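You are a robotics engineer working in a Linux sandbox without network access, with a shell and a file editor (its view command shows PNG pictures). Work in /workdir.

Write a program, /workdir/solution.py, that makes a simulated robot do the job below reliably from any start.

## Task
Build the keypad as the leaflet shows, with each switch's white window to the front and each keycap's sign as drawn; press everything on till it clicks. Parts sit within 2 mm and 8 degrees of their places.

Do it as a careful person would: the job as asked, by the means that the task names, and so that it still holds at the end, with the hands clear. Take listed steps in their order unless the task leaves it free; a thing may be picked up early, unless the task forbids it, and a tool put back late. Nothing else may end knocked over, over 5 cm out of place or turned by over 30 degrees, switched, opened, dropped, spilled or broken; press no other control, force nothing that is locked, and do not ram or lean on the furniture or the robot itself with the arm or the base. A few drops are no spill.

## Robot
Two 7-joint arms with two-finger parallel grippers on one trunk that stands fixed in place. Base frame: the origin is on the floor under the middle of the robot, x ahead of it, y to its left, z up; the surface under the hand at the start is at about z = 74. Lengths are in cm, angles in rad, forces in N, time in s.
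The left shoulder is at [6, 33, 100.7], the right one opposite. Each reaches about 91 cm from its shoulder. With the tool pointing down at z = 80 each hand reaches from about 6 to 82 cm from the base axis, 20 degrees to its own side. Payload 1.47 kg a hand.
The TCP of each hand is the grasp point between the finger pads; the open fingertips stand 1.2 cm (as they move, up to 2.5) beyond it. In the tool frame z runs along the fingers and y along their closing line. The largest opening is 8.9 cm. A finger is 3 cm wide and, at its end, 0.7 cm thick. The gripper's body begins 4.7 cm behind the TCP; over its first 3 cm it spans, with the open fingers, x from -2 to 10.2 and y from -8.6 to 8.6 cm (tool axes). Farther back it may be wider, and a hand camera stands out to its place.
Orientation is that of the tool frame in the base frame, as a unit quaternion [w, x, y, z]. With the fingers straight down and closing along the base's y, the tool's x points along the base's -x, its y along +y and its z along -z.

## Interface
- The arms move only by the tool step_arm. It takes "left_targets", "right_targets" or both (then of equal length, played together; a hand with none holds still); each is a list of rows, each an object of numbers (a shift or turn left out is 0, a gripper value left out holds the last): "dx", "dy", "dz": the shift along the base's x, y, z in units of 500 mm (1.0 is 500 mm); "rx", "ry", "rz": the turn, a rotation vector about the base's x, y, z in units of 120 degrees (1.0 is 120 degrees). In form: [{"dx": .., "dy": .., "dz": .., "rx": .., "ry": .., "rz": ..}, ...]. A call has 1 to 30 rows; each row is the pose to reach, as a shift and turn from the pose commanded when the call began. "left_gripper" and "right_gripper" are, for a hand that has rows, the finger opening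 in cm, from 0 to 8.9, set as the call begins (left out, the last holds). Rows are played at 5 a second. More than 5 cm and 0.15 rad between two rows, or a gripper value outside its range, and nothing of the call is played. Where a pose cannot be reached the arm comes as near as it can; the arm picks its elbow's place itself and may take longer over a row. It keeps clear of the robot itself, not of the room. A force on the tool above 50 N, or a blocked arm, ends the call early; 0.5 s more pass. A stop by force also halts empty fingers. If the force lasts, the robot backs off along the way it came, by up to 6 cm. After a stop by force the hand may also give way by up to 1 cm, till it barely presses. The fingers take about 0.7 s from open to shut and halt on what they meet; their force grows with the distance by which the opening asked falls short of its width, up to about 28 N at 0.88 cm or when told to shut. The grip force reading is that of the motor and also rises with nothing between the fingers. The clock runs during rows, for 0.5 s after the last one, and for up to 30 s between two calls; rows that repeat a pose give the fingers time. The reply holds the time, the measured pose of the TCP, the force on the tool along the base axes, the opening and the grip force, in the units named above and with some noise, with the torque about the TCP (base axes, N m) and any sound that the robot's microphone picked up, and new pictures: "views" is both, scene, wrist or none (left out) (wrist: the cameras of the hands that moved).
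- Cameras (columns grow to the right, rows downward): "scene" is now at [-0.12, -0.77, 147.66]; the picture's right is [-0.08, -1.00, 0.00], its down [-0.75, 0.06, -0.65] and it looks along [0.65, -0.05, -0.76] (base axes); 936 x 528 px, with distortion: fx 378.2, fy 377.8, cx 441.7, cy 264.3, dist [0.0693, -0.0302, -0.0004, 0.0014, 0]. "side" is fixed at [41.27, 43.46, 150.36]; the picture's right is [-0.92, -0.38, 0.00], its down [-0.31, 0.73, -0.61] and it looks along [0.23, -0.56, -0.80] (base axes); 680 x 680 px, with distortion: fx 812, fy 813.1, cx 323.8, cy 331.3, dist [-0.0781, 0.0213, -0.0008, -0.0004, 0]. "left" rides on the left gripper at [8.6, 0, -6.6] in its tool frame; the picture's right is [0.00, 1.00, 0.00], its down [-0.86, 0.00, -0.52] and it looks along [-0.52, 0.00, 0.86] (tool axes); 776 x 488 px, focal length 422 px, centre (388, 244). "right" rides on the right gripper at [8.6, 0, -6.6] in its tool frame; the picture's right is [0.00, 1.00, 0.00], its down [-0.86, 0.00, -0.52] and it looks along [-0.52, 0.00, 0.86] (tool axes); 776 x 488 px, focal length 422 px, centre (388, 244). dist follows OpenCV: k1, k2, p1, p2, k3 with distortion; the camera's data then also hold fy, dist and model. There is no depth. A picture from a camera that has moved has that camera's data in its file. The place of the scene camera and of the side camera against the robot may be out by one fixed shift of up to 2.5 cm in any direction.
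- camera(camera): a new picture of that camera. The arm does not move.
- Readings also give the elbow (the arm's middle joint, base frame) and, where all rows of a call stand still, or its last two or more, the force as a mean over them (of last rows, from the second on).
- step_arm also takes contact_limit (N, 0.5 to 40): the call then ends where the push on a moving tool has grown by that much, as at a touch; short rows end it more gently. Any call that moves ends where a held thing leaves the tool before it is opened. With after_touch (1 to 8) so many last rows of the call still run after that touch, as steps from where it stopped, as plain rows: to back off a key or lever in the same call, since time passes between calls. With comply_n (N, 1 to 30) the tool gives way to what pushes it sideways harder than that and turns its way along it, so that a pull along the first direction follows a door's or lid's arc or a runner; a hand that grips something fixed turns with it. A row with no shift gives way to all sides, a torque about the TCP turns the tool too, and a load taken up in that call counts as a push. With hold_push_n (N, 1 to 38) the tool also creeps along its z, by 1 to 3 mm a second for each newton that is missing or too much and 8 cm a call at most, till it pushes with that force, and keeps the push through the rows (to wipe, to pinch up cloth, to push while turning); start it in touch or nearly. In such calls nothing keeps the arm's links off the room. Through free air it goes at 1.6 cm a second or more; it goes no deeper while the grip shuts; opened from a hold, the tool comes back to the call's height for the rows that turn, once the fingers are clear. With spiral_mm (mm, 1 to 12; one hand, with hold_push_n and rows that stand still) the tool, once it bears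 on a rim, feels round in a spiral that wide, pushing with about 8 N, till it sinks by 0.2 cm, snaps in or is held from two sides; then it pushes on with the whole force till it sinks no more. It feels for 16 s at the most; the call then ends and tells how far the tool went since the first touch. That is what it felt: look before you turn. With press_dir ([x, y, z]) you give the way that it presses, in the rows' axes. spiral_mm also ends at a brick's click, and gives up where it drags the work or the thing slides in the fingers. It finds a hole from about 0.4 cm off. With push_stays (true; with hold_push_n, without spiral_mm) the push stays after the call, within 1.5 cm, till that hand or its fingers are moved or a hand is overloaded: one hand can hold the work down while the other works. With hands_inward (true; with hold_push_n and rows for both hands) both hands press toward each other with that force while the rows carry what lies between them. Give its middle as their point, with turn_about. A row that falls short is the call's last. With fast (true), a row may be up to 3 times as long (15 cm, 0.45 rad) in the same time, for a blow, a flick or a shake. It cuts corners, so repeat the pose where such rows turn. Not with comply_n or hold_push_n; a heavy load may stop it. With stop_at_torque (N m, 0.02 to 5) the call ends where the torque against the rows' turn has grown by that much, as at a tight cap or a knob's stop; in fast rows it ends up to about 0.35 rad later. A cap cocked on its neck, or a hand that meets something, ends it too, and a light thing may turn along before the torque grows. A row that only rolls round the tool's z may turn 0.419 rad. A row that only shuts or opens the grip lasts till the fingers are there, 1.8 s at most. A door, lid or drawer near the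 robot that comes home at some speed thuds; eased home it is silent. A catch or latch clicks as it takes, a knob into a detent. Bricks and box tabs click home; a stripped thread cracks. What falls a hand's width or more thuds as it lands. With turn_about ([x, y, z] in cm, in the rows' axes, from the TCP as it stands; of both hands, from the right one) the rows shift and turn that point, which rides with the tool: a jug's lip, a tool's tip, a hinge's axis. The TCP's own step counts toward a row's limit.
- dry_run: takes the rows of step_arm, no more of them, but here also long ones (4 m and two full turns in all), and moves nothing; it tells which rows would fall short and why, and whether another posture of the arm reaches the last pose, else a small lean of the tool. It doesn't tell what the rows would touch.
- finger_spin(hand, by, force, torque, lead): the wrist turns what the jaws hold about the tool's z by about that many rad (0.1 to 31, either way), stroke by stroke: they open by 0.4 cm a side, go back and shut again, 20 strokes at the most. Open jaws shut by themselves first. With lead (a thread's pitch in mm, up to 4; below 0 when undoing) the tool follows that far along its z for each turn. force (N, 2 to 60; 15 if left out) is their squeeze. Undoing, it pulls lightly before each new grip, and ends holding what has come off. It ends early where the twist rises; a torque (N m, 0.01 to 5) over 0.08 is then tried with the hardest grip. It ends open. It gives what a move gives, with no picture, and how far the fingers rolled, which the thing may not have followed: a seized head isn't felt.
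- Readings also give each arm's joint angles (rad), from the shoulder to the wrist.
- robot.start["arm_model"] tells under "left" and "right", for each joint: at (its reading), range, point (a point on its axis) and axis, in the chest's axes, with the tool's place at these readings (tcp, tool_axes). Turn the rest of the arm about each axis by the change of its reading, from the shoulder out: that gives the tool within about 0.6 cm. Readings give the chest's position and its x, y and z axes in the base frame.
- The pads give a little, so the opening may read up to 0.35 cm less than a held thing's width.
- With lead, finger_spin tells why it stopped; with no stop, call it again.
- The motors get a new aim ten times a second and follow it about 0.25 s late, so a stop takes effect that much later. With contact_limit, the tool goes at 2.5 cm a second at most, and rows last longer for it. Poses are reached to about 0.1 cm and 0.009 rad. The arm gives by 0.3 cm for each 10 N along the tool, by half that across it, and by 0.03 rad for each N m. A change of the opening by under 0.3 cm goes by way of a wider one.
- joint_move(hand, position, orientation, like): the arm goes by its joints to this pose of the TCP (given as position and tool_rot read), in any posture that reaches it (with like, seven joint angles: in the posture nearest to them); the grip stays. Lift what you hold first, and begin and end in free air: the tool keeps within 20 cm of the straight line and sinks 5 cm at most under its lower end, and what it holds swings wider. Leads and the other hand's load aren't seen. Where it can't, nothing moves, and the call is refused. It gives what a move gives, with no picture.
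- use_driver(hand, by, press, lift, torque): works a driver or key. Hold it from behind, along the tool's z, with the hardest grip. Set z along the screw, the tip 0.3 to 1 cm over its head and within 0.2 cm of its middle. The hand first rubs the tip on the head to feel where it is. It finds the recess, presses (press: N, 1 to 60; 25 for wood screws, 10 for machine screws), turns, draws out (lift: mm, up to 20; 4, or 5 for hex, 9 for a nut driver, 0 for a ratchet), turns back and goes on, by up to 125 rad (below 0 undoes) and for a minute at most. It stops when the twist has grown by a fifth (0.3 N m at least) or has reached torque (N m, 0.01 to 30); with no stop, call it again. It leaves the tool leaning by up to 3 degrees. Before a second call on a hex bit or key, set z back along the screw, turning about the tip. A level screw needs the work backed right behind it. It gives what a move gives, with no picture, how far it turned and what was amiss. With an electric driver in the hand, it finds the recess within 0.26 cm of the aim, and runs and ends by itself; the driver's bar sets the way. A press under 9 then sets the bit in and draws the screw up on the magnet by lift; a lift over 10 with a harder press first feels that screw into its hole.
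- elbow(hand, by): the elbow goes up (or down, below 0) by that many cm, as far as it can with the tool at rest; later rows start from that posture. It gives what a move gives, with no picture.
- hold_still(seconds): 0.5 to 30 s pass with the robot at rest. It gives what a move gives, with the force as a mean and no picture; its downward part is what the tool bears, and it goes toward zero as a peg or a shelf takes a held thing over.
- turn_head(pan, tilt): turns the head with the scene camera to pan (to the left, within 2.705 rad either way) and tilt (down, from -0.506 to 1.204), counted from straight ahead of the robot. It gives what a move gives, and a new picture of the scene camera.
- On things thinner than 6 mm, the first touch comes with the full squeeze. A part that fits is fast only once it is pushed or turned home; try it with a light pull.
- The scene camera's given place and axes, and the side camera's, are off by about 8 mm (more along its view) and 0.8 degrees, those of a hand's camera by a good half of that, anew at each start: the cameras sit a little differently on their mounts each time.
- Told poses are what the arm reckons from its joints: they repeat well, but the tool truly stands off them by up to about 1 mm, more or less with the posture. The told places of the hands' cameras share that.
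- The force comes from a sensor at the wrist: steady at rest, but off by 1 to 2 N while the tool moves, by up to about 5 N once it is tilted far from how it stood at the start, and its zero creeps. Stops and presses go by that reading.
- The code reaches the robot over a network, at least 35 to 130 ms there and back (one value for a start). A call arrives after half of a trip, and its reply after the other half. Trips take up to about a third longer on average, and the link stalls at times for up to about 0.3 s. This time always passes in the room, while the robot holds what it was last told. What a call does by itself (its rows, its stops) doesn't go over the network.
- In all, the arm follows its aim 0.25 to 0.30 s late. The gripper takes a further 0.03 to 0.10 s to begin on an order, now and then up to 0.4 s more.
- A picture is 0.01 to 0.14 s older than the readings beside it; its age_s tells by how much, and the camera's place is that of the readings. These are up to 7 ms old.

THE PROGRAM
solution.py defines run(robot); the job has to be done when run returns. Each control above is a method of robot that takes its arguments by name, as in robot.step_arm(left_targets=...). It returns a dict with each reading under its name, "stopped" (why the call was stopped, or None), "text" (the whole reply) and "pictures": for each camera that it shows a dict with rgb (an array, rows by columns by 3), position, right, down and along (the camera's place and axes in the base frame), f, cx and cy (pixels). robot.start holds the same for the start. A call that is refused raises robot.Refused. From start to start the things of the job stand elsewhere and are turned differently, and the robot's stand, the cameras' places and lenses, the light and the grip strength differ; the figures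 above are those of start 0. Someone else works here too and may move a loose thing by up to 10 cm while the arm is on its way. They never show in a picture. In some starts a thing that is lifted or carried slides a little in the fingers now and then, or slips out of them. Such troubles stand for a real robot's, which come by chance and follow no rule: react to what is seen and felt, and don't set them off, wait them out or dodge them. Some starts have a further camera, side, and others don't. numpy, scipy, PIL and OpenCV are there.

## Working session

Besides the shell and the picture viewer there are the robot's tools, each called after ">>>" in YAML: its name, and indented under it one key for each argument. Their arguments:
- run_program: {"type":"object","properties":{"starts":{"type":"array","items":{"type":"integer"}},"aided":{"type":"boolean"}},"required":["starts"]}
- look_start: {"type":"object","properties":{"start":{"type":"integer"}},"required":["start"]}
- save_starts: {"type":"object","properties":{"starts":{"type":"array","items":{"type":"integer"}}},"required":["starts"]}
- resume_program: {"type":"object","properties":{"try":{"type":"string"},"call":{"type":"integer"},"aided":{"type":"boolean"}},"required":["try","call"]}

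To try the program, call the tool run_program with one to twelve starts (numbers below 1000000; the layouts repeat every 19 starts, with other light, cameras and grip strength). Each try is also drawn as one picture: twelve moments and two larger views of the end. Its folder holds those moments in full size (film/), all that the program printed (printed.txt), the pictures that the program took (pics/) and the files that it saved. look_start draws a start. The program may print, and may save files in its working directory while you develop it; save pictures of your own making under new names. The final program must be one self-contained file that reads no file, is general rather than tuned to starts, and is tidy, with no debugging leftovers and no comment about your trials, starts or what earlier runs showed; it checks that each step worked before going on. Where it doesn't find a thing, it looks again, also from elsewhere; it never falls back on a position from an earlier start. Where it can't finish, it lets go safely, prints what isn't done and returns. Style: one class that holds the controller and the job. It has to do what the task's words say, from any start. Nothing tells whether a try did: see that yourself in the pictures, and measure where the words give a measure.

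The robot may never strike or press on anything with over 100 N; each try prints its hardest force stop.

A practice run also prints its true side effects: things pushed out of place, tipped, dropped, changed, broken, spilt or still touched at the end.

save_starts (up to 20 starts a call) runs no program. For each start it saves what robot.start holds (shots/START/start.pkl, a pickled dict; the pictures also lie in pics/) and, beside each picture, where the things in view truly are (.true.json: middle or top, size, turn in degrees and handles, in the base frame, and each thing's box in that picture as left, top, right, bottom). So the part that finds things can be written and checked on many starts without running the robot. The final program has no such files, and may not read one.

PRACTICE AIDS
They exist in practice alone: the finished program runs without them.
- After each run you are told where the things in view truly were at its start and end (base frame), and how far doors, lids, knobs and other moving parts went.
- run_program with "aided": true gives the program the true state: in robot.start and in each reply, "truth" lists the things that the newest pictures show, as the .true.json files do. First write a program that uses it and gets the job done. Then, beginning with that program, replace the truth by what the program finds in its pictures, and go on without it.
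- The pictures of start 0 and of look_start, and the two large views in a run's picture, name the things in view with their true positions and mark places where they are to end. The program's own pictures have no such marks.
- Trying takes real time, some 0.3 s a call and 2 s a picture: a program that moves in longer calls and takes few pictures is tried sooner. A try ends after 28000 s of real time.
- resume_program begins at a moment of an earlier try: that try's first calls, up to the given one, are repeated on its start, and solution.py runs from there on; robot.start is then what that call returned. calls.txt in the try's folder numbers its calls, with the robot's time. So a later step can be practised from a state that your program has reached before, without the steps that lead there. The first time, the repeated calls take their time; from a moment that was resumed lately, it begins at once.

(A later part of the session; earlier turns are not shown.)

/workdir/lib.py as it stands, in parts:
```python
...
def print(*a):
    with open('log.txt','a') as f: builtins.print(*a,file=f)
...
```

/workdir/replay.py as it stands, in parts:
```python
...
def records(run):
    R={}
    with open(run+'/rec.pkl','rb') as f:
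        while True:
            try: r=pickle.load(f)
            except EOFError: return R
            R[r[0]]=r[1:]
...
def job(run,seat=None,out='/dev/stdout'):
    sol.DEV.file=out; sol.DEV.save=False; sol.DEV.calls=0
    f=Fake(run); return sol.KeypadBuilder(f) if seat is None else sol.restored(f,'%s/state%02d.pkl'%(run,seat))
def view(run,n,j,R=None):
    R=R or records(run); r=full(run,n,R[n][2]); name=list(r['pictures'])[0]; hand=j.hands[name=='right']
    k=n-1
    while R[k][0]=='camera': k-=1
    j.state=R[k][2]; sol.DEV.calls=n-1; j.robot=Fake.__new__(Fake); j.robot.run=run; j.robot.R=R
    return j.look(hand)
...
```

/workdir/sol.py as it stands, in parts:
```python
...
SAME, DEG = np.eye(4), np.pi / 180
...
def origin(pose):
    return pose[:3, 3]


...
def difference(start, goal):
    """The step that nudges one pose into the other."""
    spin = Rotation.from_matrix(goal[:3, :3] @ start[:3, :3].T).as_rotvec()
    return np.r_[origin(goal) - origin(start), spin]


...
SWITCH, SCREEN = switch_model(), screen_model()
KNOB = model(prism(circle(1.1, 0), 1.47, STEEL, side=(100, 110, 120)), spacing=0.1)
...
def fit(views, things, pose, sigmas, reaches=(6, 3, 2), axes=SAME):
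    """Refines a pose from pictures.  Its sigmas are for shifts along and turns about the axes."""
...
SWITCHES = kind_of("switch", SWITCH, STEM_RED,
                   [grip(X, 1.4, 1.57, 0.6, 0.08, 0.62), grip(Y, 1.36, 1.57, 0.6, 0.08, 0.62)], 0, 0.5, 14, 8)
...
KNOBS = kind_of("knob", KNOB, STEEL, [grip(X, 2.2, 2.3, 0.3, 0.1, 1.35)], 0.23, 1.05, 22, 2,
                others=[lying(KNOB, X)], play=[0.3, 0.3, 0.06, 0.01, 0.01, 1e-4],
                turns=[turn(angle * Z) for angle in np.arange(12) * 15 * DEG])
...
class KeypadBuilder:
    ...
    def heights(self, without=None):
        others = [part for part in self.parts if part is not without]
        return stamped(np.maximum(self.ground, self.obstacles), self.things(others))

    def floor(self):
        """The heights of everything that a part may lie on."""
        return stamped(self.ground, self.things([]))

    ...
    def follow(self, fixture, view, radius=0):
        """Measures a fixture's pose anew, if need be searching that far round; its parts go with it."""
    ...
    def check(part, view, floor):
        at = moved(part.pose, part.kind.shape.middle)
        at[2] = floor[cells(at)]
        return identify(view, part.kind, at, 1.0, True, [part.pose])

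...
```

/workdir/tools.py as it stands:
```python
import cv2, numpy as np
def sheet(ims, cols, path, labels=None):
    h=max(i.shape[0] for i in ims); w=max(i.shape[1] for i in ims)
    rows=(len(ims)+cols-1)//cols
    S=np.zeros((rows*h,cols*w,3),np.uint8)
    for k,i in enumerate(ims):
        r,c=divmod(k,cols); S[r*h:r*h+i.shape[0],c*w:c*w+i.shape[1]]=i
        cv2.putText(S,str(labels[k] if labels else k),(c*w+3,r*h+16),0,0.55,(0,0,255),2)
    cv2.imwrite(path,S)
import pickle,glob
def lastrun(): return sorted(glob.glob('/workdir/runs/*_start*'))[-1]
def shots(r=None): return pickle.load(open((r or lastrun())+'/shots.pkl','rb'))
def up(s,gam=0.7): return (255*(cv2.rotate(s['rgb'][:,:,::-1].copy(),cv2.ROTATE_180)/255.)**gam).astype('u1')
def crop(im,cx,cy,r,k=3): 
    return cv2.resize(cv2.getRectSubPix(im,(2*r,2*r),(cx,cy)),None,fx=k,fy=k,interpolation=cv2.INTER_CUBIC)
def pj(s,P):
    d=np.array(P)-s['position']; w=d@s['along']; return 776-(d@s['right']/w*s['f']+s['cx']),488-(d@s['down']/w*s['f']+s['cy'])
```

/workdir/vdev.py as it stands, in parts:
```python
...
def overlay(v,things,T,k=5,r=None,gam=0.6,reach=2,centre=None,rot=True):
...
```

```bash
cd /workdir; grep -v "lower\|settle" runs/010_start11/log.txt | sed -n '26,400p' | grep -n "plan\|TROUBLE\|in hand\|seen\|CLICK\|follow body" | cut -c1-175 | head -90
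```

```text
1:  28   40.0 plan switch right cost 1.48 from [65.75 4.03 75.71] to [69.92 -3.13 76.36] grasp [0.00 -0.60 2.68] lean 0.00 own 0.87
3:  30   71.9    seen 0.81 [-0.04 -0.09 0.00 0.000 0.000 -0.018]
5:  36   78.4    in hand 0.82 [-0.02 0.02 0.01 0.001 -0.013 0.000] w 1.41
6:  36   78.4    follow body [-0.05 -0.04 0.04 0.000 -0.000 -0.000] 0.87
11:  42   83.8       press [0.05 0.02 0.11 -0.000 -0.001 0.002] [0.90 1.40 5.00] CLICK
13:  45   86.0    follow body [0.01 0.04 0.00 0.000 -0.000 -0.000] 0.87
16:  45   86.0 plan switch right cost 2.16 from [65.70 7.16 75.71] to [69.88 -5.23 76.41] grasp [0.00 -0.39 2.77] lean 5.00 own 1.09
18:  47   90.3    seen 0.81 [-0.02 -0.00 0.10 -0.001 0.000 0.020]
20:  54  101.3    in hand 0.78 [0.00 0.01 0.03 -0.002 -0.001 0.001] w 1.41
21:  54  101.3    follow body [0.01 -0.02 0.01 0.000 -0.001 0.000] 0.87
25:  59  105.8       press [0.03 -0.01 0.17 0.004 -0.001 -0.007] [-0.60 0.00 3.70] CLICK
27:  62  108.1    follow body [-0.02 0.01 0.00 0.000 -0.001 -0.000] 0.84
30:  62  108.1 plan switch right cost 3.16 from [65.70 10.36 75.81] to [69.87 -7.34 76.42] grasp [0.00 -0.15 2.85] lean 22.00 own 1.26
32:  64  110.7    seen 0.86 [-0.01 0.09 -0.00 -0.000 0.001 -0.029]
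34:  70  118.2    in hand 0.68 [-0.03 0.02 -0.03 -0.002 0.011 0.002] w 1.41
35:  70  118.2    follow body [0.01 0.05 0.02 0.000 -0.001 -0.000] 0.89
38:  74  121.7       press [0.04 -0.08 0.05 0.001 0.005 0.003] [0.20 -0.80 -0.50] CLICK
40:  77  124.0    follow body [0.01 0.00 -0.02 0.000 -0.000 -0.000] 0.86
43:  77  124.0 plan switch right cost 3.23 from [65.67 13.69 75.81] to [69.90 -9.39 76.41] grasp [0.00 -0.15 2.85] lean 22.00 own 1.26
45:  79  128.3    seen 0.86 [0.04 -0.06 -0.10 0.001 0.000 -0.026]
47:  86  138.3    in hand 0.74 [-0.07 0.02 -0.07 0.002 0.041 -0.001] w 1.41
48:  86  138.3    follow body [0.00 -0.01 0.04 0.000 -0.001 0.001] 0.89
52:  91  142.9       press [0.01 -0.04 0.05 0.002 -0.008 -0.001] [0.60 -0.70 2.70] CLICK
54:  94  145.2    follow body [-0.01 0.01 -0.02 0.000 -0.000 -0.000] 0.87
57:  94  145.2 plan switch left cost 1.09 from [71.86 10.54 75.71] to [65.89 -3.10 76.42] grasp [-0.40 0.00 2.68] lean 0.00 own 0.85
59:  97  151.5    seen 0.62 [-0.17 -0.17 -0.06 -0.000 -0.000 0.028]
61: 103  161.8    in hand 0.61 [-0.01 -0.01 -0.01 0.001 0.012 -0.000] w 1.36
62: 103  161.8    follow body [0.06 -0.07 -0.08 0.001 0.000 -0.000] 0.69
67: 109  167.2       press [-0.05 0.01 0.05 -0.001 -0.004 -0.004] [0.90 -0.30 4.90] CLICK
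69: 112  169.4    follow body [-0.01 0.01 0.01 0.000 0.000 -0.000] 0.73
72: 112  169.4 plan switch left cost 1.63 from [71.70 13.57 75.66] to [65.94 -5.25 76.36] grasp [0.00 -0.40 2.69] lean 5.00 own 0.77
74: 114  173.6    seen 0.56 [-0.05 -0.02 -0.00 -0.000 0.001 0.007]
76: 120  182.1    in hand 0.41 [-0.02 -0.01 -0.03 -0.001 0.044 0.001] w 1.41
77: 120  182.1    follow body [-0.05 0.03 0.03 -0.000 0.001 0.002] 0.76
82: 126  187.5       press [0.00 0.05 -0.01 -0.006 -0.002 0.001] [2.60 -0.10 2.70] CLICK
84: 129  189.8    follow body [-0.02 -0.03 -0.01 -0.000 0.001 -0.001] 0.73
87: 129  189.8 plan switch left cost 2.01 from [71.79 7.23 75.66] to [65.86 -7.37 76.38] grasp [0.00 -0.18 2.77] lean 10.00 own 0.95
89: 131  192.0    seen 0.68 [-0.16 -0.06 -0.02 -0.000 0.001 -0.004]
91: 137  200.9    in hand 0.33 [-0.05 0.01 -0.05 0.001 0.033 -0.001] w 1.47
92: 137  200.9 TROUBLE the switch does not sit in the fingers as it should
95: 142  212.6    in hand 0.39 [-0.06 0.03 -0.06 0.004 0.029 -0.002] w 1.47
100: 150  219.4    in hand 0.43 [0.00 0.00 -0.00 0.003 0.005 -0.001] w 1.47
105: 156  225.4 plan switch left cost 1.99 from [71.63 13.56 75.66] to [65.86 -7.37 76.38] grasp [0.00 -0.18 2.77] lean 10.00 own 0.95
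107: 158  227.2    seen 0.69 [0.00 -0.02 -0.01 -0.000 0.000 -0.015]
109: 164  236.1    in hand 0.49 [-0.02 -0.01 -0.03 0.001 0.007 -0.001] w 1.47
110: 164  236.1    follow body [-0.01 0.03 -0.04 -0.000 0.001 0.000] 0.75
119: 177  247.2    in hand 0.46 [0.01 0.00 -0.01 -0.000 -0.014 0.000] w 1.47
120: 177  247.2    follow body [-0.26 0.11 0.02 0.000 0.001 -0.006] 0.74
129: 190  258.4    in hand 0.43 [0.01 0.01 -0.00 0.000 -0.005 0.000] w 1.47
130: 190  258.4    follow body [-0.26 0.15 0.00 -0.000 0.001 -0.012] 0.74
141: 203  269.2    in hand 0.45 [0.00 -0.00 -0.00 0.001 -0.004 -0.001] w 1.43
142: 203  269.2    follow body [-0.22 0.12 -0.01 -0.000 0.001 -0.007] 0.74
149: 211  276.1       press [-0.03 0.09 0.06 -0.010 -0.012 0.001] [1.60 -0.40 9.70] CLICK
152: 214  278.4    follow body [-0.03 0.01 0.00 0.000 0.001 -0.001] 0.70
155: 214  278.4 plan switch left cost 2.31 from [71.66 3.94 75.65] to [65.05 -8.95 76.36] grasp [0.00 -0.18 2.77] lean 10.00 own 0.95
157: 216  280.4    seen 0.69 [-0.01 0.03 -0.02 -0.000 -0.000 -0.006]
159: 222  288.7    in hand 0.43 [-0.04 -0.01 -0.05 -0.000 0.009 0.001] w 1.41
160: 222  288.7    follow body [0.01 0.02 -0.02 0.000 0.001 0.000] 0.69
164: 227  293.3       press [-0.01 0.01 0.09 0.001 -0.004 -0.002] [0.90 -0.50 4.10] CLICK
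166: 230  295.5    follow body [0.03 -0.02 0.02 -0.000 0.000 -0.000] 0.65
169: 230  295.5 plan screen left cost 4.57 from [74.35 19.50 75.90] to [73.07 -5.99 76.36] grasp [-0.46 0.00 2.70] lean 22.00 own 0.91
170: 233  303.6    seen 0.75 [0.47 -0.01 -0.50 0.033 -0.11 -0.009]
171: 233  303.6 plan screen left cost 5.09 from [74.82 19.50 75.41] to [73.07 -5.99 76.36] grasp [-0.06 0.00 2.77] lean 22.00 own 1.16
172: 235  309.3    seen 0.76 [-0.01 0.01 -0.03 0.003 0.003 0.002]
174: 241  318.7    in hand 0.81 [0.10 -0.01 -0.12 -0.001 0.010 0.000] w 4.00
175: 241  318.7    follow body [-0.04 -0.04 -0.05 0.000 0.000 0.001] 0.71
186: 256  331.5    in hand 0.78 [0.02 -0.00 -0.04 0.001 -0.021 -0.001] w 4.00
187: 256  331.5    follow body [-0.22 0.11 0.00 0.000 0.000 0.021] 0.71
198: 271  343.8    in hand 0.83 [0.02 -0.00 -0.02 0.000 0.001 0.000] w 4.00
199: 271  343.8    follow body [-0.28 0.19 0.01 0.000 0.000 0.038] 0.71
209: 285  356.1    in hand 0.80 [0.02 -0.00 -0.01 0.001 0.006 0.001] w 4.00
210: 285  356.1    follow body [-0.21 0.10 -0.02 0.000 0.000 0.021] 0.68
222: 299  368.4 TROUBLE the screen would not go in
223: 303  376.7    follow body [-0.33 0.28 0.02 -0.000 0.000 0.048] 0.74
226: 305  381.3    in hand 0.87 [-0.03 0.00 0.03 0.003 0.009 -0.001] w 4.00
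228: 311  385.9    in hand 0.89 [-0.02 -0.00 0.01 0.001 -0.001 0.001] w 4.00
230: 317  390.6    in hand 0.93 [-0.02 -0.00 0.01 0.001 -0.005 0.001] w 4.00
233: 324  396.1    in hand 0.90 [0.00 -0.00 -0.00 0.000 0.002 0.001] w 4.00
236: 329  400.6 plan screen left cost 4.71 from [74.81 19.51 75.38] to [71.75 -4.84 76.33] grasp [0.22 0.00 2.76] lean 15.00 own 1.12
237: 332  410.5    seen 0.03 [0.81 -0.55 0.23 0.88 2.89 0.82]
238: 332  410.5 TROUBLE the screen is not where it was
241: 338  423.6    in hand 0.14 [-0.01 0.23 0.00 0.009 0.061 -0.000] w 4.99
242: 338  423.6 plan screen left cost 4.71 from [74.81 19.51 75.38] to [71.75 -4.84 76.33] grasp [0.22 0.00 2.76] lean 15.00 own 1.12
243: 341  433.6    seen 0.04 [0.98 -0.54 0.24 -0.89 -2.88 -0.80]
244: 341  433.6 TROUBLE the screen is not where it was
247: 347  446.8    in hand 0.14 [-0.18 -0.16 -0.13 -0.001 0.11 -0.004] w 4.99
248: 347  446.8 plan screen left cost 4.71 from [74.81 19.51 75.38] to [71.75 -4.84 76.33] grasp [0.22 0.00 2.76] lean 15.00 own 1.12
249: 350  457.0    seen 0.03 [0.86 -0.57 0.26 -0.89 -2.89 -0.80]
250: 350  457.0 TROUBLE the screen is not where it was
253: 356  470.2    in hand 0.17 [-0.18 -0.19 -0.15 -0.000 0.14 -0.006] w 4.99
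```

```bash
cd /workdir; cat > t1.py <<'E'
import replay, sol, vdev, cv2, numpy as np
from sol import *
from tools import sheet
ims=[]
for run,seat,n in (('runs/010_start0',0,31),('runs/010_start3',8,190),('runs/010_start11',6,137),('runs/010_start17',8,166)):
    j=replay.job(run,seat); R=replay.records(run)
    while R[n][0]!='camera': n-=1
    v=replay.view(run,n,j,R)
    ims.append(cv2.rotate(v.raw[:,:,::-1].copy(),cv2.ROTATE_180))
sheet(ims,2,'v/a.png')
E
python t1.py; sed -n '/^ 164/,/^ 214/p' runs/010_start11/log.txt | cut -c1-130 | head -70
```

```text
 164  236.1    in hand 0.49 [-0.02 -0.01 -0.03 0.001 0.007 -0.001] w 1.47
 164  236.1    follow body [-0.01 0.03 -0.04 -0.000 0.001 0.000] 0.75
 165  237.4       lower [0.04 -0.04 0.95 0.001 0.001 0.003] [0.00 0.10 0.10]
 166  238.2       lower [0.04 0.10 0.60 0.001 0.001 0.003] [0.10 0.00 0.30]
 167  239.1       press [-0.08 -0.04 0.40 0.002 -0.006 -0.005] [0.50 -0.10 0.30] 
 168  239.9       press [-0.01 0.00 0.11 0.004 -0.008 -0.004] [0.40 1.00 0.60] 
 169  240.7       press [0.00 0.00 0.10 0.002 -0.009 -0.004] [-0.40 1.30 2.30] 
 170  241.5       press [0.02 0.04 0.03 -0.000 -0.009 -0.004] [0.40 0.40 5.70] 
 171  242.4       press [0.03 0.04 0.02 -0.000 -0.006 -0.005] [-0.80 1.10 8.10] 
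 172  243.2       press [0.01 0.05 0.03 -0.005 -0.011 -0.007] [-0.30 0.80 9.80] 
 173  244.0       press [0.01 0.06 0.03 -0.006 -0.015 -0.004] [1.10 -0.50 12.70] 
 174  244.8       press [0.01 0.06 0.03 -0.006 -0.015 -0.004] [0.10 -0.20 15.40] 
 177  247.2    in hand 0.46 [0.01 0.00 -0.01 -0.000 -0.014 0.000] w 1.47
 177  247.2    follow body [-0.26 0.11 0.02 0.000 0.001 -0.006] 0.74
 178  248.3       lower [-0.07 0.08 0.88 0.004 0.001 -0.001] [0.60 -0.10 0.00]
 179  249.3       lower [0.05 -0.05 0.65 0.005 -0.001 -0.001] [0.40 -0.20 -0.10]
 180  250.1       press [0.07 -0.02 0.41 -0.005 0.001 0.007] [0.20 -0.10 0.50] 
 181  250.9       press [0.00 0.06 0.28 -0.005 0.001 -0.001] [1.70 -0.30 0.50] 
 182  251.9       press [0.04 0.02 0.11 -0.003 -0.001 -0.001] [0.70 1.20 2.80] 
 183  252.7       press [0.04 0.05 0.06 -0.006 -0.004 -0.001] [1.10 0.10 4.90] 
 184  253.6       press [0.04 0.04 0.04 -0.005 -0.002 -0.001] [-2.10 1.50 8.30] 
 185  254.4       press [0.02 0.05 0.04 -0.007 -0.005 -0.000] [1.70 -0.60 10.40] 
 186  255.2       press [0.02 0.05 0.04 -0.007 -0.008 -0.000] [0.30 0.30 12.90] 
 187  256.1       press [0.02 0.06 0.04 -0.009 -0.006 -0.000] [-0.90 0.00 16.20] 
 190  258.4    in hand 0.43 [0.01 0.01 -0.00 0.000 -0.005 0.000] w 1.47
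 190  258.4    follow body [-0.26 0.15 0.00 -0.000 0.001 -0.012] 0.74
 191  259.5       lower [0.07 -0.04 0.99 -0.002 0.005 -0.001] [0.20 0.30 -0.20]
 192  260.3       lower [-0.03 0.03 0.63 -0.002 -0.004 -0.003] [0.00 0.60 -0.10]
 193  261.2       press [0.00 -0.05 0.40 -0.002 -0.004 -0.003] [-0.20 0.50 -0.20] 
 194  262.0       press [0.02 0.05 0.13 -0.001 0.004 0.007] [0.50 0.50 1.20] 
 195  262.8       press [0.04 0.03 0.12 -0.001 0.004 0.007] [-0.50 0.60 2.50] 
 196  263.7       press [0.04 0.03 0.04 -0.002 -0.000 0.005] [0.50 0.00 4.30] 
 197  264.5       press [0.03 0.04 0.04 -0.002 -0.000 0.005] [-1.00 -0.20 7.70] 
 198  265.3       press [0.03 0.04 0.04 -0.003 -0.002 0.005] [-0.10 0.00 9.70] 
 199  266.1       press [0.02 0.04 0.04 -0.005 -0.006 0.006] [0.20 0.40 12.50] 
 200  267.0       press [0.01 0.05 0.05 -0.009 -0.007 0.004] [1.40 -1.10 14.10] 
 201  268.2       NOTE heard: snap
 202  269.2       NOTE heard: pop
 203  269.2    in hand 0.45 [0.00 -0.00 -0.00 0.001 -0.004 -0.001] w 1.43
 203  269.2    follow body [-0.22 0.12 -0.01 -0.000 0.001 -0.007] 0.74
 204  270.3       lower [0.01 -0.00 0.92 0.001 -0.000 0.002] [-0.30 -0.10 -0.20]
 205  271.1       lower [0.01 0.01 0.62 0.001 -0.001 -0.006] [-0.20 0.20 -0.20]
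 206  271.9       press [0.03 -0.01 0.43 0.001 -0.000 0.002] [0.00 0.00 0.00] 
 207  272.8       press [0.03 0.02 0.16 0.001 -0.000 0.002] [0.00 0.40 0.20] 
 208  273.6       press [0.05 0.01 0.14 -0.002 -0.003 0.003] [-1.10 1.10 2.80] 
 209  274.4       press [-0.01 0.07 0.06 -0.003 -0.005 0.001] [0.70 0.20 4.70] 
 210  275.3       press [-0.01 0.07 0.05 -0.002 -0.003 0.003] [-1.00 0.50 6.90] 
 211  276.1       NOTE heard: snap
 211  276.1       press [-0.03 0.09 0.06 -0.010 -0.012 0.001] [1.60 -0.40 9.70] CLICK
 212  277.2       NOTE heard: pop
 212  277.2       let go [-0.14 0.07 -0.01 0.009 0.011 0.002] [-0.70 0.50 2.60] 2.24
 214  278.4    follow body [-0.03 0.01 0.00 0.000 0.001 -0.001] 0.70
```

View /workdir/v/a.png

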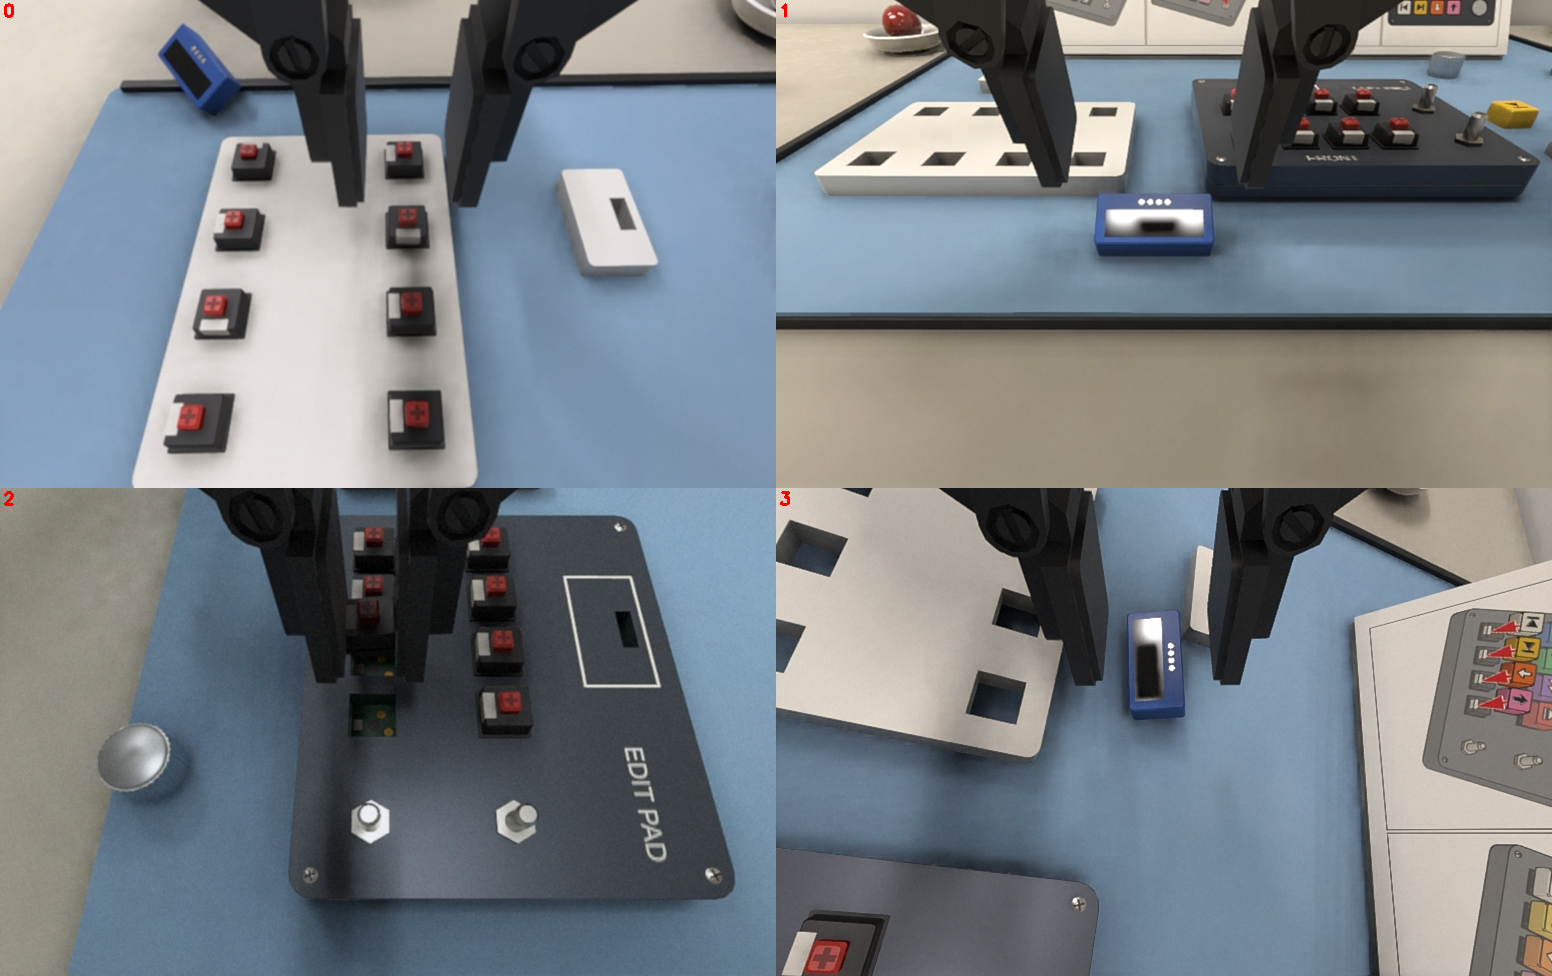

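```bash
cd /workdir; cat > t1.py <<'E'
import replay, sol, vdev, cv2, numpy as np
from sol import *
from tools import sheet
ims=[];run='runs/010_start11'
j=replay.job(run,6); R=replay.records(run)
for n in list(range(130,138))+list(range(158,165))+list(range(198,223)):
    r=R[n][2]
    if R[n][0]!='camera': print(n,r['left_gripper_width'],r['left_grasp_force'],r['left_force'],r['left_moment'],r['left_position'])
ns=[n for n in R if R[n][0]=='camera' and 118<n<224]
for n in ns:
    v=replay.view(run,n,j,R)
    im=cv2.rotate(v.raw[:,:,::-1].copy(),cv2.ROTATE_180)[60:260,290:470]
    ims.append((255*(cv2.resize(im,None,fx=2,fy=2,interpolation=cv2.INTER_CUBIC)/255.)**.55).astype('u1'))
sheet(ims[:12],4,'v/a.png',ns)
E
python t1.py
```

```text
130 2.31 0.0 [0.6, 0.2, -0.3] [-0.03, 0.08, -0.02] [71.77, 6.99, 81.51]
132 2.31 0.1 [0.4, -0.1, 0.2] [0.01, 0.06, -0.02] [71.68, 6.98, 79.91]
133 2.31 0.1 [0.7, -0.2, -0.1] [0.02, 0.1, -0.02] [71.59, 6.97, 78.45]
134 1.47 24.1 [2.0, 0.9, 0.1] [-0.03, 0.06, -0.03] [71.63, 7.0, 78.45]
135 1.47 23.5 [0.7, 0.0, -0.5] [-0.02, 0.11, -0.02] [71.54, 6.99, 80.87]
136 1.47 24.2 [0.3, -0.1, -0.2] [0.02, 0.04, -0.01] [65.88, -7.61, 80.59]
159 2.35 0.0 [0.3, -0.2, -0.2] [0.03, 0.05, -0.01] [71.66, 13.35, 80.12]
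160 2.35 0.3 [0.3, 0.2, 1.1] [0.0, 0.11, -0.01] [71.66, 13.34, 78.4]
161 1.47 24.1 [0.3, -0.1, 2.3] [0.04, 0.0, 0.0] [71.68, 13.34, 78.4]
162 1.47 24.0 [0.2, 0.0, -0.3] [-0.01, 0.04, -0.02] [71.57, 13.37, 80.71]
163 1.47 24.0 [0.2, 0.1, -0.2] [-0.02, 0.03, -0.01] [65.87, -7.62, 80.55]
198 1.47 24.0 [0.0, -0.2, 9.7] [0.06, 0.08, -0.02] [65.37, -7.15, 79.12]
199 1.47 23.6 [0.3, 0.2, 12.5] [0.08, 0.13, -0.02] [65.36, -7.15, 79.12]
200 1.47 24.1 [1.5, -1.3, 14.1] [0.11, 0.13, 0.0] [65.35, -7.14, 79.13]
201 1.43 23.9 [4.3, -2.6, -0.8] [-0.09, -0.17, -0.05] [65.17, -7.03, 79.1]
202 1.43 24.1 [0.3, -0.1, -0.1] [0.01, 0.05, -0.01] [65.13, -7.1, 80.4]
204 1.47 23.4 [0.0, -0.2, -0.3] [0.01, -0.01, 0.0] [65.13, -7.03, 79.98]
205 1.47 24.7 [0.1, 0.1, -0.3] [-0.01, 0.02, -0.01] [65.13, -7.02, 79.68]
206 1.43 24.1 [0.3, -0.1, -0.1] [0.0, 0.04, -0.01] [65.15, -7.04, 79.49]
207 1.47 24.0 [0.3, 0.3, 0.1] [0.0, 0.06, -0.01] [65.15, -7.01, 79.22]
208 1.43 23.9 [-0.8, 1.0, 2.7] [-0.01, 0.07, -0.01] [65.17, -7.02, 79.2]
209 1.47 23.9 [1.0, 0.1, 4.6] [-0.02, 0.04, 0.0] [65.11, -6.96, 79.12]
210 1.43 24.0 [-0.7, 0.4, 6.8] [0.07, 0.14, 0.02] [65.11, -6.96, 79.11]
211 1.43 23.9 [1.9, -0.5, 9.6] [-0.02, 0.14, -0.04] [65.09, -6.94, 79.12]
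212 2.24 0.0 [-0.7, 0.5, 2.6] [-0.04, 0.06, -0.01] [64.95, -6.87, 79.11]
213 2.24 0.1 [0.3, 0.0, -0.6] [-0.02, 0.04, -0.02] [64.92, -6.74, 81.94]
215 2.35 0.1 [0.4, 0.1, -0.4] [-0.03, 0.06, -0.01] [71.72, 3.73, 81.48]
217 2.35 0.1 [0.0, 0.4, -0.3] [-0.06, 0.0, 0.0] [71.66, 3.75, 80.02]
218 2.35 0.1 [0.0, 0.4, 0.3] [-0.02, 0.01, 0.0] [71.61, 3.84, 78.41]
219 1.41 24.0 [0.3, 0.0, 0.3] [-0.04, 0.02, 0.0] [71.62, 3.82, 78.42]
220 1.41 23.6 [-0.1, -0.1, -0.6] [0.0, -0.01, -0.01] [71.59, 3.83, 80.75]
221 1.41 24.0 [0.2, 0.0, -0.3] [-0.01, 0.04, 0.0] [65.1, -9.14, 80.55]
```

View /workdir/v/a.png

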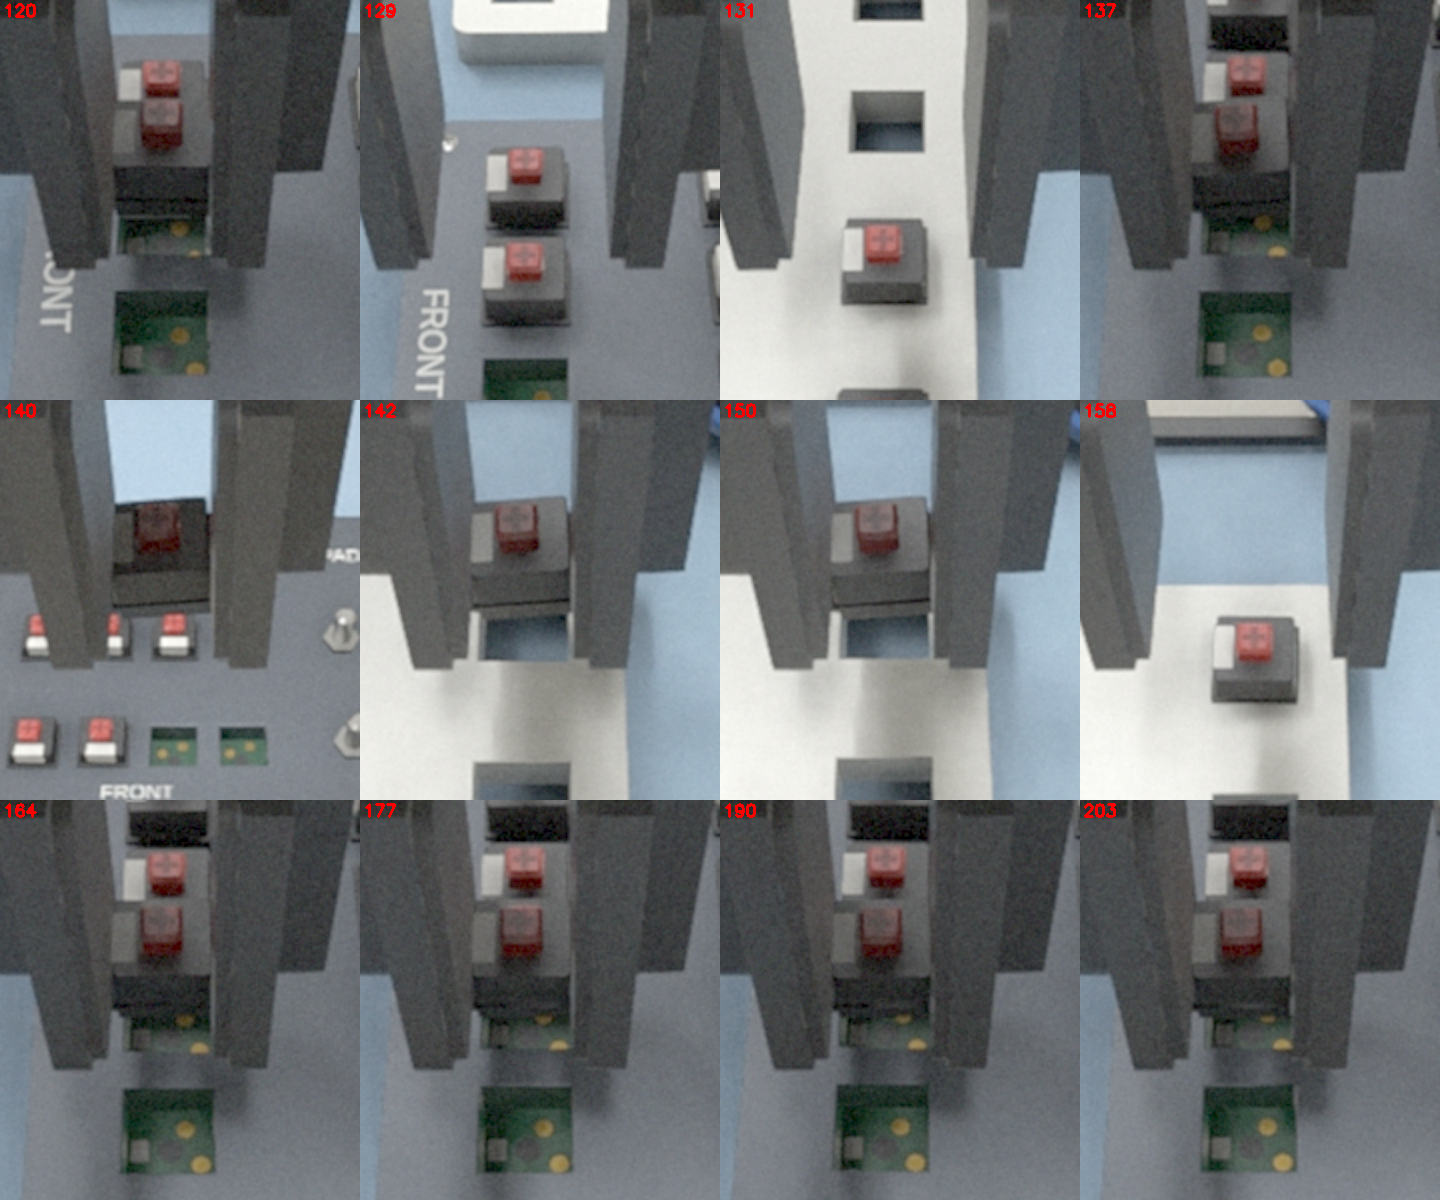

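```bash
cd /workdir; sed -n '/^ 235/,/^ 329/p' runs/010_start11/log.txt | cut -c1-130 | sed -n '1,32p;58,100p'; cat > t1.py <<'E'
import replay, sol, vdev, cv2, numpy as np
from sol import *
from tools import sheet
ims=[];run='runs/010_start11'
j=replay.job(run,8); R=replay.records(run)
ns=[235,241,256,305]
for n in ns:
    v=replay.view(run,n,j,R)
    im=cv2.rotate(v.raw[:,:,::-1].copy(),cv2.ROTATE_180)[0:330,180:600]
    ims.append((255*(cv2.resize(im,None,fx=1.5,fy=1.5,interpolation=cv2.INTER_CUBIC)/255.)**.7).astype('u1'))
sheet(ims[:12],2,'v/a.png',ns)
E
python t1.py
```

```text
 235  309.3    seen 0.76 [-0.01 0.01 -0.03 0.003 0.003 0.002]
 237  312.4       settle [-0.05 0.03 0.07 -0.001 0.000 -0.000]
 238  314.0    gripped 4.00 [-1.70 -1.00 2.40] [-0.06 0.03 0.02 0.004 0.002 0.003]
 241  318.7    in hand 0.81 [0.10 -0.01 -0.12 -0.001 0.010 0.000] w 4.00
 241  318.7    follow body [-0.04 -0.04 -0.05 0.000 0.000 0.001] 0.71
 242  319.9       lower [-0.00 0.06 1.07 0.001 -0.002 -0.005] [-0.60 0.40 0.00]
 243  320.8       lower [-0.03 -0.06 0.87 0.001 0.006 0.003] [-0.30 0.30 0.40]
 244  321.6       press [0.02 -0.01 0.58 0.001 -0.002 0.003] [-0.60 0.50 -0.20] 
 245  322.4       press [-0.01 0.01 0.34 0.001 -0.002 -0.005] [-0.30 0.60 0.10] 
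 246  323.2       press [-0.01 0.06 0.14 -0.001 -0.002 -0.007] [-0.40 -0.30 0.70] 
 247  324.1       press [-0.01 0.05 0.14 0.001 -0.002 -0.005] [-1.90 1.40 4.80] 
 248  324.9       press [-0.03 0.06 0.14 -0.001 -0.012 -0.007] [2.00 -1.00 5.00] 
 249  325.7       press [-0.04 0.06 0.14 -0.001 -0.012 -0.007] [0.40 0.20 8.20] 
 250  326.6       press [-0.04 0.06 0.14 -0.001 -0.012 -0.007] [-0.90 1.20 10.70] 
 251  327.4       press [-0.05 0.06 0.14 -0.001 -0.016 -0.007] [0.20 -0.20 13.00] 
 252  328.2       press [-0.07 0.08 0.14 -0.001 -0.022 -0.007] [2.30 -1.50 14.10] 
 253  329.1       press [-0.05 0.08 0.14 -0.001 -0.016 -0.007] [-2.60 2.10 18.60] 
 256  331.5    in hand 0.78 [0.02 -0.00 -0.04 0.001 -0.021 -0.001] w 4.00
 256  331.5    follow body [-0.22 0.11 0.00 0.000 0.000 0.021] 0.71
 257  332.5       lower [0.01 -0.01 1.19 0.005 -0.001 -0.000] [-0.10 0.00 -0.30]
 258  333.4       lower [-0.00 -0.05 0.84 -0.005 -0.001 -0.000] [0.20 0.10 0.10]
 259  334.2       press [-0.01 0.01 0.55 0.005 -0.001 -0.000] [0.20 0.50 0.30] 
 260  335.0       press [-0.04 -0.00 0.23 0.005 -0.001 -0.000] [0.40 0.40 0.10] 
 261  335.8       press [-0.03 0.01 0.22 0.001 -0.001 -0.001] [0.10 -0.30 2.90] 
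 262  336.6       press [-0.03 0.01 0.22 0.001 -0.001 -0.001] [-0.90 0.60 5.50] 
 263  337.5       press [-0.05 0.02 0.22 0.001 -0.008 -0.003] [1.80 -0.30 7.40] 
 264  338.3       press [-0.04 0.02 0.21 -0.001 -0.006 -0.003] [-0.80 0.00 9.70] 
 265  339.1       press [-0.05 0.02 0.22 0.001 -0.010 -0.001] [-0.80 0.60 12.50] 
 266  339.9       press [-0.07 0.02 0.22 -0.001 -0.016 -0.003] [0.50 -0.70 13.70] 
 267  340.8       press [-0.08 0.02 0.22 0.001 -0.018 -0.001] [1.40 -0.60 16.70] 
 268  341.6       press [-0.08 0.02 0.22 0.001 -0.018 -0.001] [0.00 0.20 19.00] 
 271  343.8    in hand 0.83 [0.02 -0.00 -0.02 0.000 0.001 0.000] w 4.00
 297  366.3       press [-0.03 0.01 0.27 -0.001 -0.019 -0.009] [1.60 -1.20 18.00] 
 298  367.1       press [-0.04 -0.00 0.26 -0.001 -0.021 -0.009] [-0.30 -0.20 21.80] 
 299  368.4 TROUBLE the screen would not go in
 303  376.7    follow body [-0.33 0.28 0.02 -0.000 0.000 0.048] 0.74
 303  376.7    follow tray [0.06 0.02 -0.00 0.000 -0.000 -0.001] 0.94
 303  376.7    follow tray [0.03 0.01 -0.01 -0.000 0.000 -0.002] 0.96
 305  381.3    in hand 0.87 [-0.03 0.00 0.03 0.003 0.009 -0.001] w 4.00
 306  382.3       lower [0.07 0.00 1.12 0.002 -0.006 0.001] [-0.30 0.00 -0.20]
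 307  383.2       lower [-0.05 -0.05 0.79 0.003 0.003 0.001] [-0.40 0.00 0.10]
 308  384.0       press [-0.02 -0.05 0.75 0.003 0.003 0.001] [-1.20 0.70 2.60] 
 311  385.9    in hand 0.89 [-0.02 -0.00 0.01 0.001 -0.001 0.001] w 4.00
 312  387.1       lower [0.01 -0.01 1.15 0.003 0.001 0.001] [-0.20 -0.10 0.30]
 313  387.9       lower [0.02 0.01 0.84 -0.006 0.001 0.001] [0.00 -0.20 0.40]
 314  388.7       press [0.03 -0.00 0.72 0.002 -0.010 -0.007] [-0.10 -0.20 3.30] 
 317  390.6    in hand 0.93 [-0.02 -0.00 0.01 0.001 -0.005 0.001] w 4.00
 318  391.7       lower [0.03 -0.03 1.05 -0.002 0.002 0.000] [0.00 -0.10 0.00]
 319  392.6       lower [-0.05 -0.01 0.85 -0.002 -0.001 0.001] [-0.40 -0.30 0.30]
 320  393.4       press [0.06 0.01 0.72 -0.002 0.002 0.000] [-0.40 0.40 1.60] 
 321  394.3       press [0.05 0.02 0.71 -0.005 -0.001 0.001] [0.10 -0.80 4.30] 
 324  396.1    in hand 0.90 [0.00 -0.00 -0.00 0.000 0.002 0.001] w 4.00
 325  397.1       lower [0.02 -0.05 1.15 0.001 0.005 0.006] [-0.40 -0.10 0.30]
 326  397.9       lower [-0.02 -0.04 0.92 -0.000 -0.004 -0.004] [-0.70 -0.10 0.20]
 327  398.8       press [-0.01 0.07 0.71 -0.001 0.003 0.005] [-0.60 -0.10 1.50] 
 328  399.6       press [-0.00 0.07 0.71 -0.002 0.004 0.003] [-2.60 0.90 5.40] 
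 329  400.6 plan screen left cost 4.71 from [74.81 19.51 75.38] to [71.75 -4.84 76.33] grasp [0.22 0.00 2.76] lean 15.00 own 1.12
```

View /workdir/v/a.png

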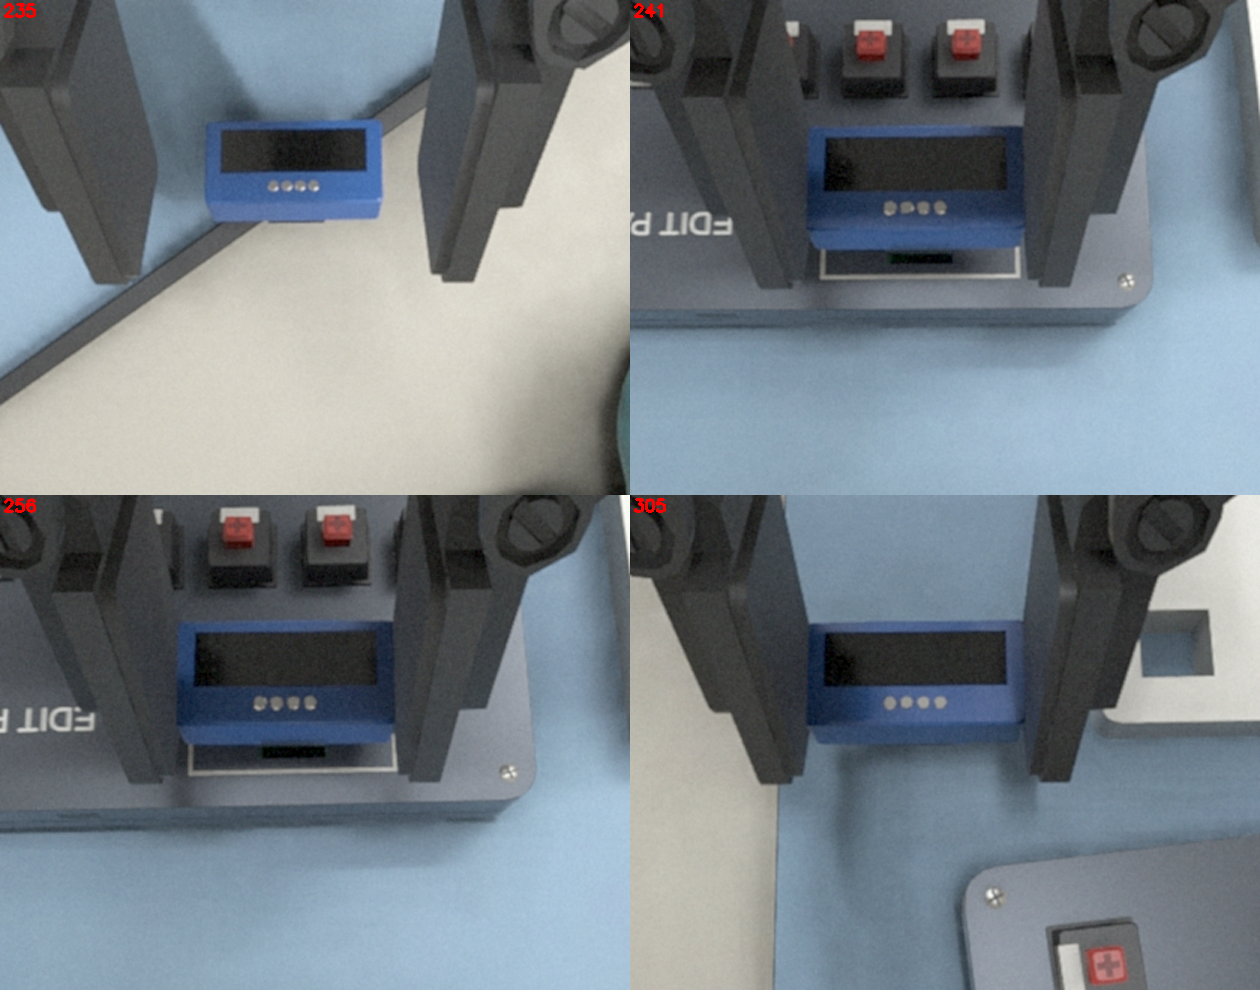

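```bash
cd /workdir; cat runs/010_*/log.txt | grep NOTE | cut -c18-200 | sed 's/[0-9.]\+/N/g' | sort | uniq -c; cat > t1.py <<'E'
import replay, sol, vdev, cv2, numpy as np
from sol import *
from tools import sheet
ims=[];run='runs/010_start0'
j=replay.job(run,0); R=replay.records(run)
v=replay.view(run,31,j,R)
j.follow(j.tray,v)
for p in j.parts:
    if p.kind is SWITCHES and len(ims)<4:
        s,T=j.check(p,v,j.floor()); print(s,difference(SAME,T), fit([v],[(SWITCH,SAME)],T,p.kind.play)[1])
        ims.append(cv2.resize(vdev.overlay(v,[(SWITCH,SAME)],T,k=6),(450,450)))
j=replay.job(run,18)
v=replay.view(run,404,j,R)
for p in j.parts:
    if p.kind is KNOBS and not p.seated:
        s,T=j.check(p,v,j.floor()); print(s,difference(SAME,T), fit([v],[(KNOB,SAME)],T,p.kind.play)[1])
        ims.append(cv2.resize(vdev.overlay(v,[(KNOB,SAME)],T,k=6),(450,450)))
j=replay.job(run,5)
print([(p.kind.name,p.seated,origin(p.pose).round(1)) for p in j.parts if p.kind is SWITCHES])
h=j.heights(); im=cv2.applyColorMap(np.clip((h-74)*40,0,255).astype('u1'),cv2.COLORMAP_TURBO)[::-1,::-1][150:600,350:800]
ims.append(im)
sheet(ims,3,'v/a.png')
E
python t1.py
```

```text
      2  NOTE heard: pop
     55  NOTE heard: snap
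0.8351799387970845 [66.719  7.16  75.754 -0.     0.001  0.003] 0.8530701822944984
0.49104251719685915 [66.715 10.352 75.756 -0.001  0.001  1.568] 0.7096884671154352
0.845398307306374 [60.741  3.967 75.754  0.001  0.     0.005] 0.7285872005718577
0.8480810811788694 [60.737  7.153 75.756 -0.     0.001  1.576] 0.7808268272473113
0.5309568781285738 [ 50.645 -14.804  74.01    0.001   0.001  -0.   ] 0.48137473744646164
[('switch', True, array([65. , -9.5, 76.4])), ('switch', True, array([65. , -3.2, 76.4])), ('switch', False, array([60.4,  4.1, 76.8])), ('switch', True, array([61. , -3.2, 76.4])), ('switch', True, array([65. , -5.3, 76.4])), ('switch', False, array([60.4, 10.3, 76.8])), ('switch', True, array([65. , -7.4, 76.4]))]
```

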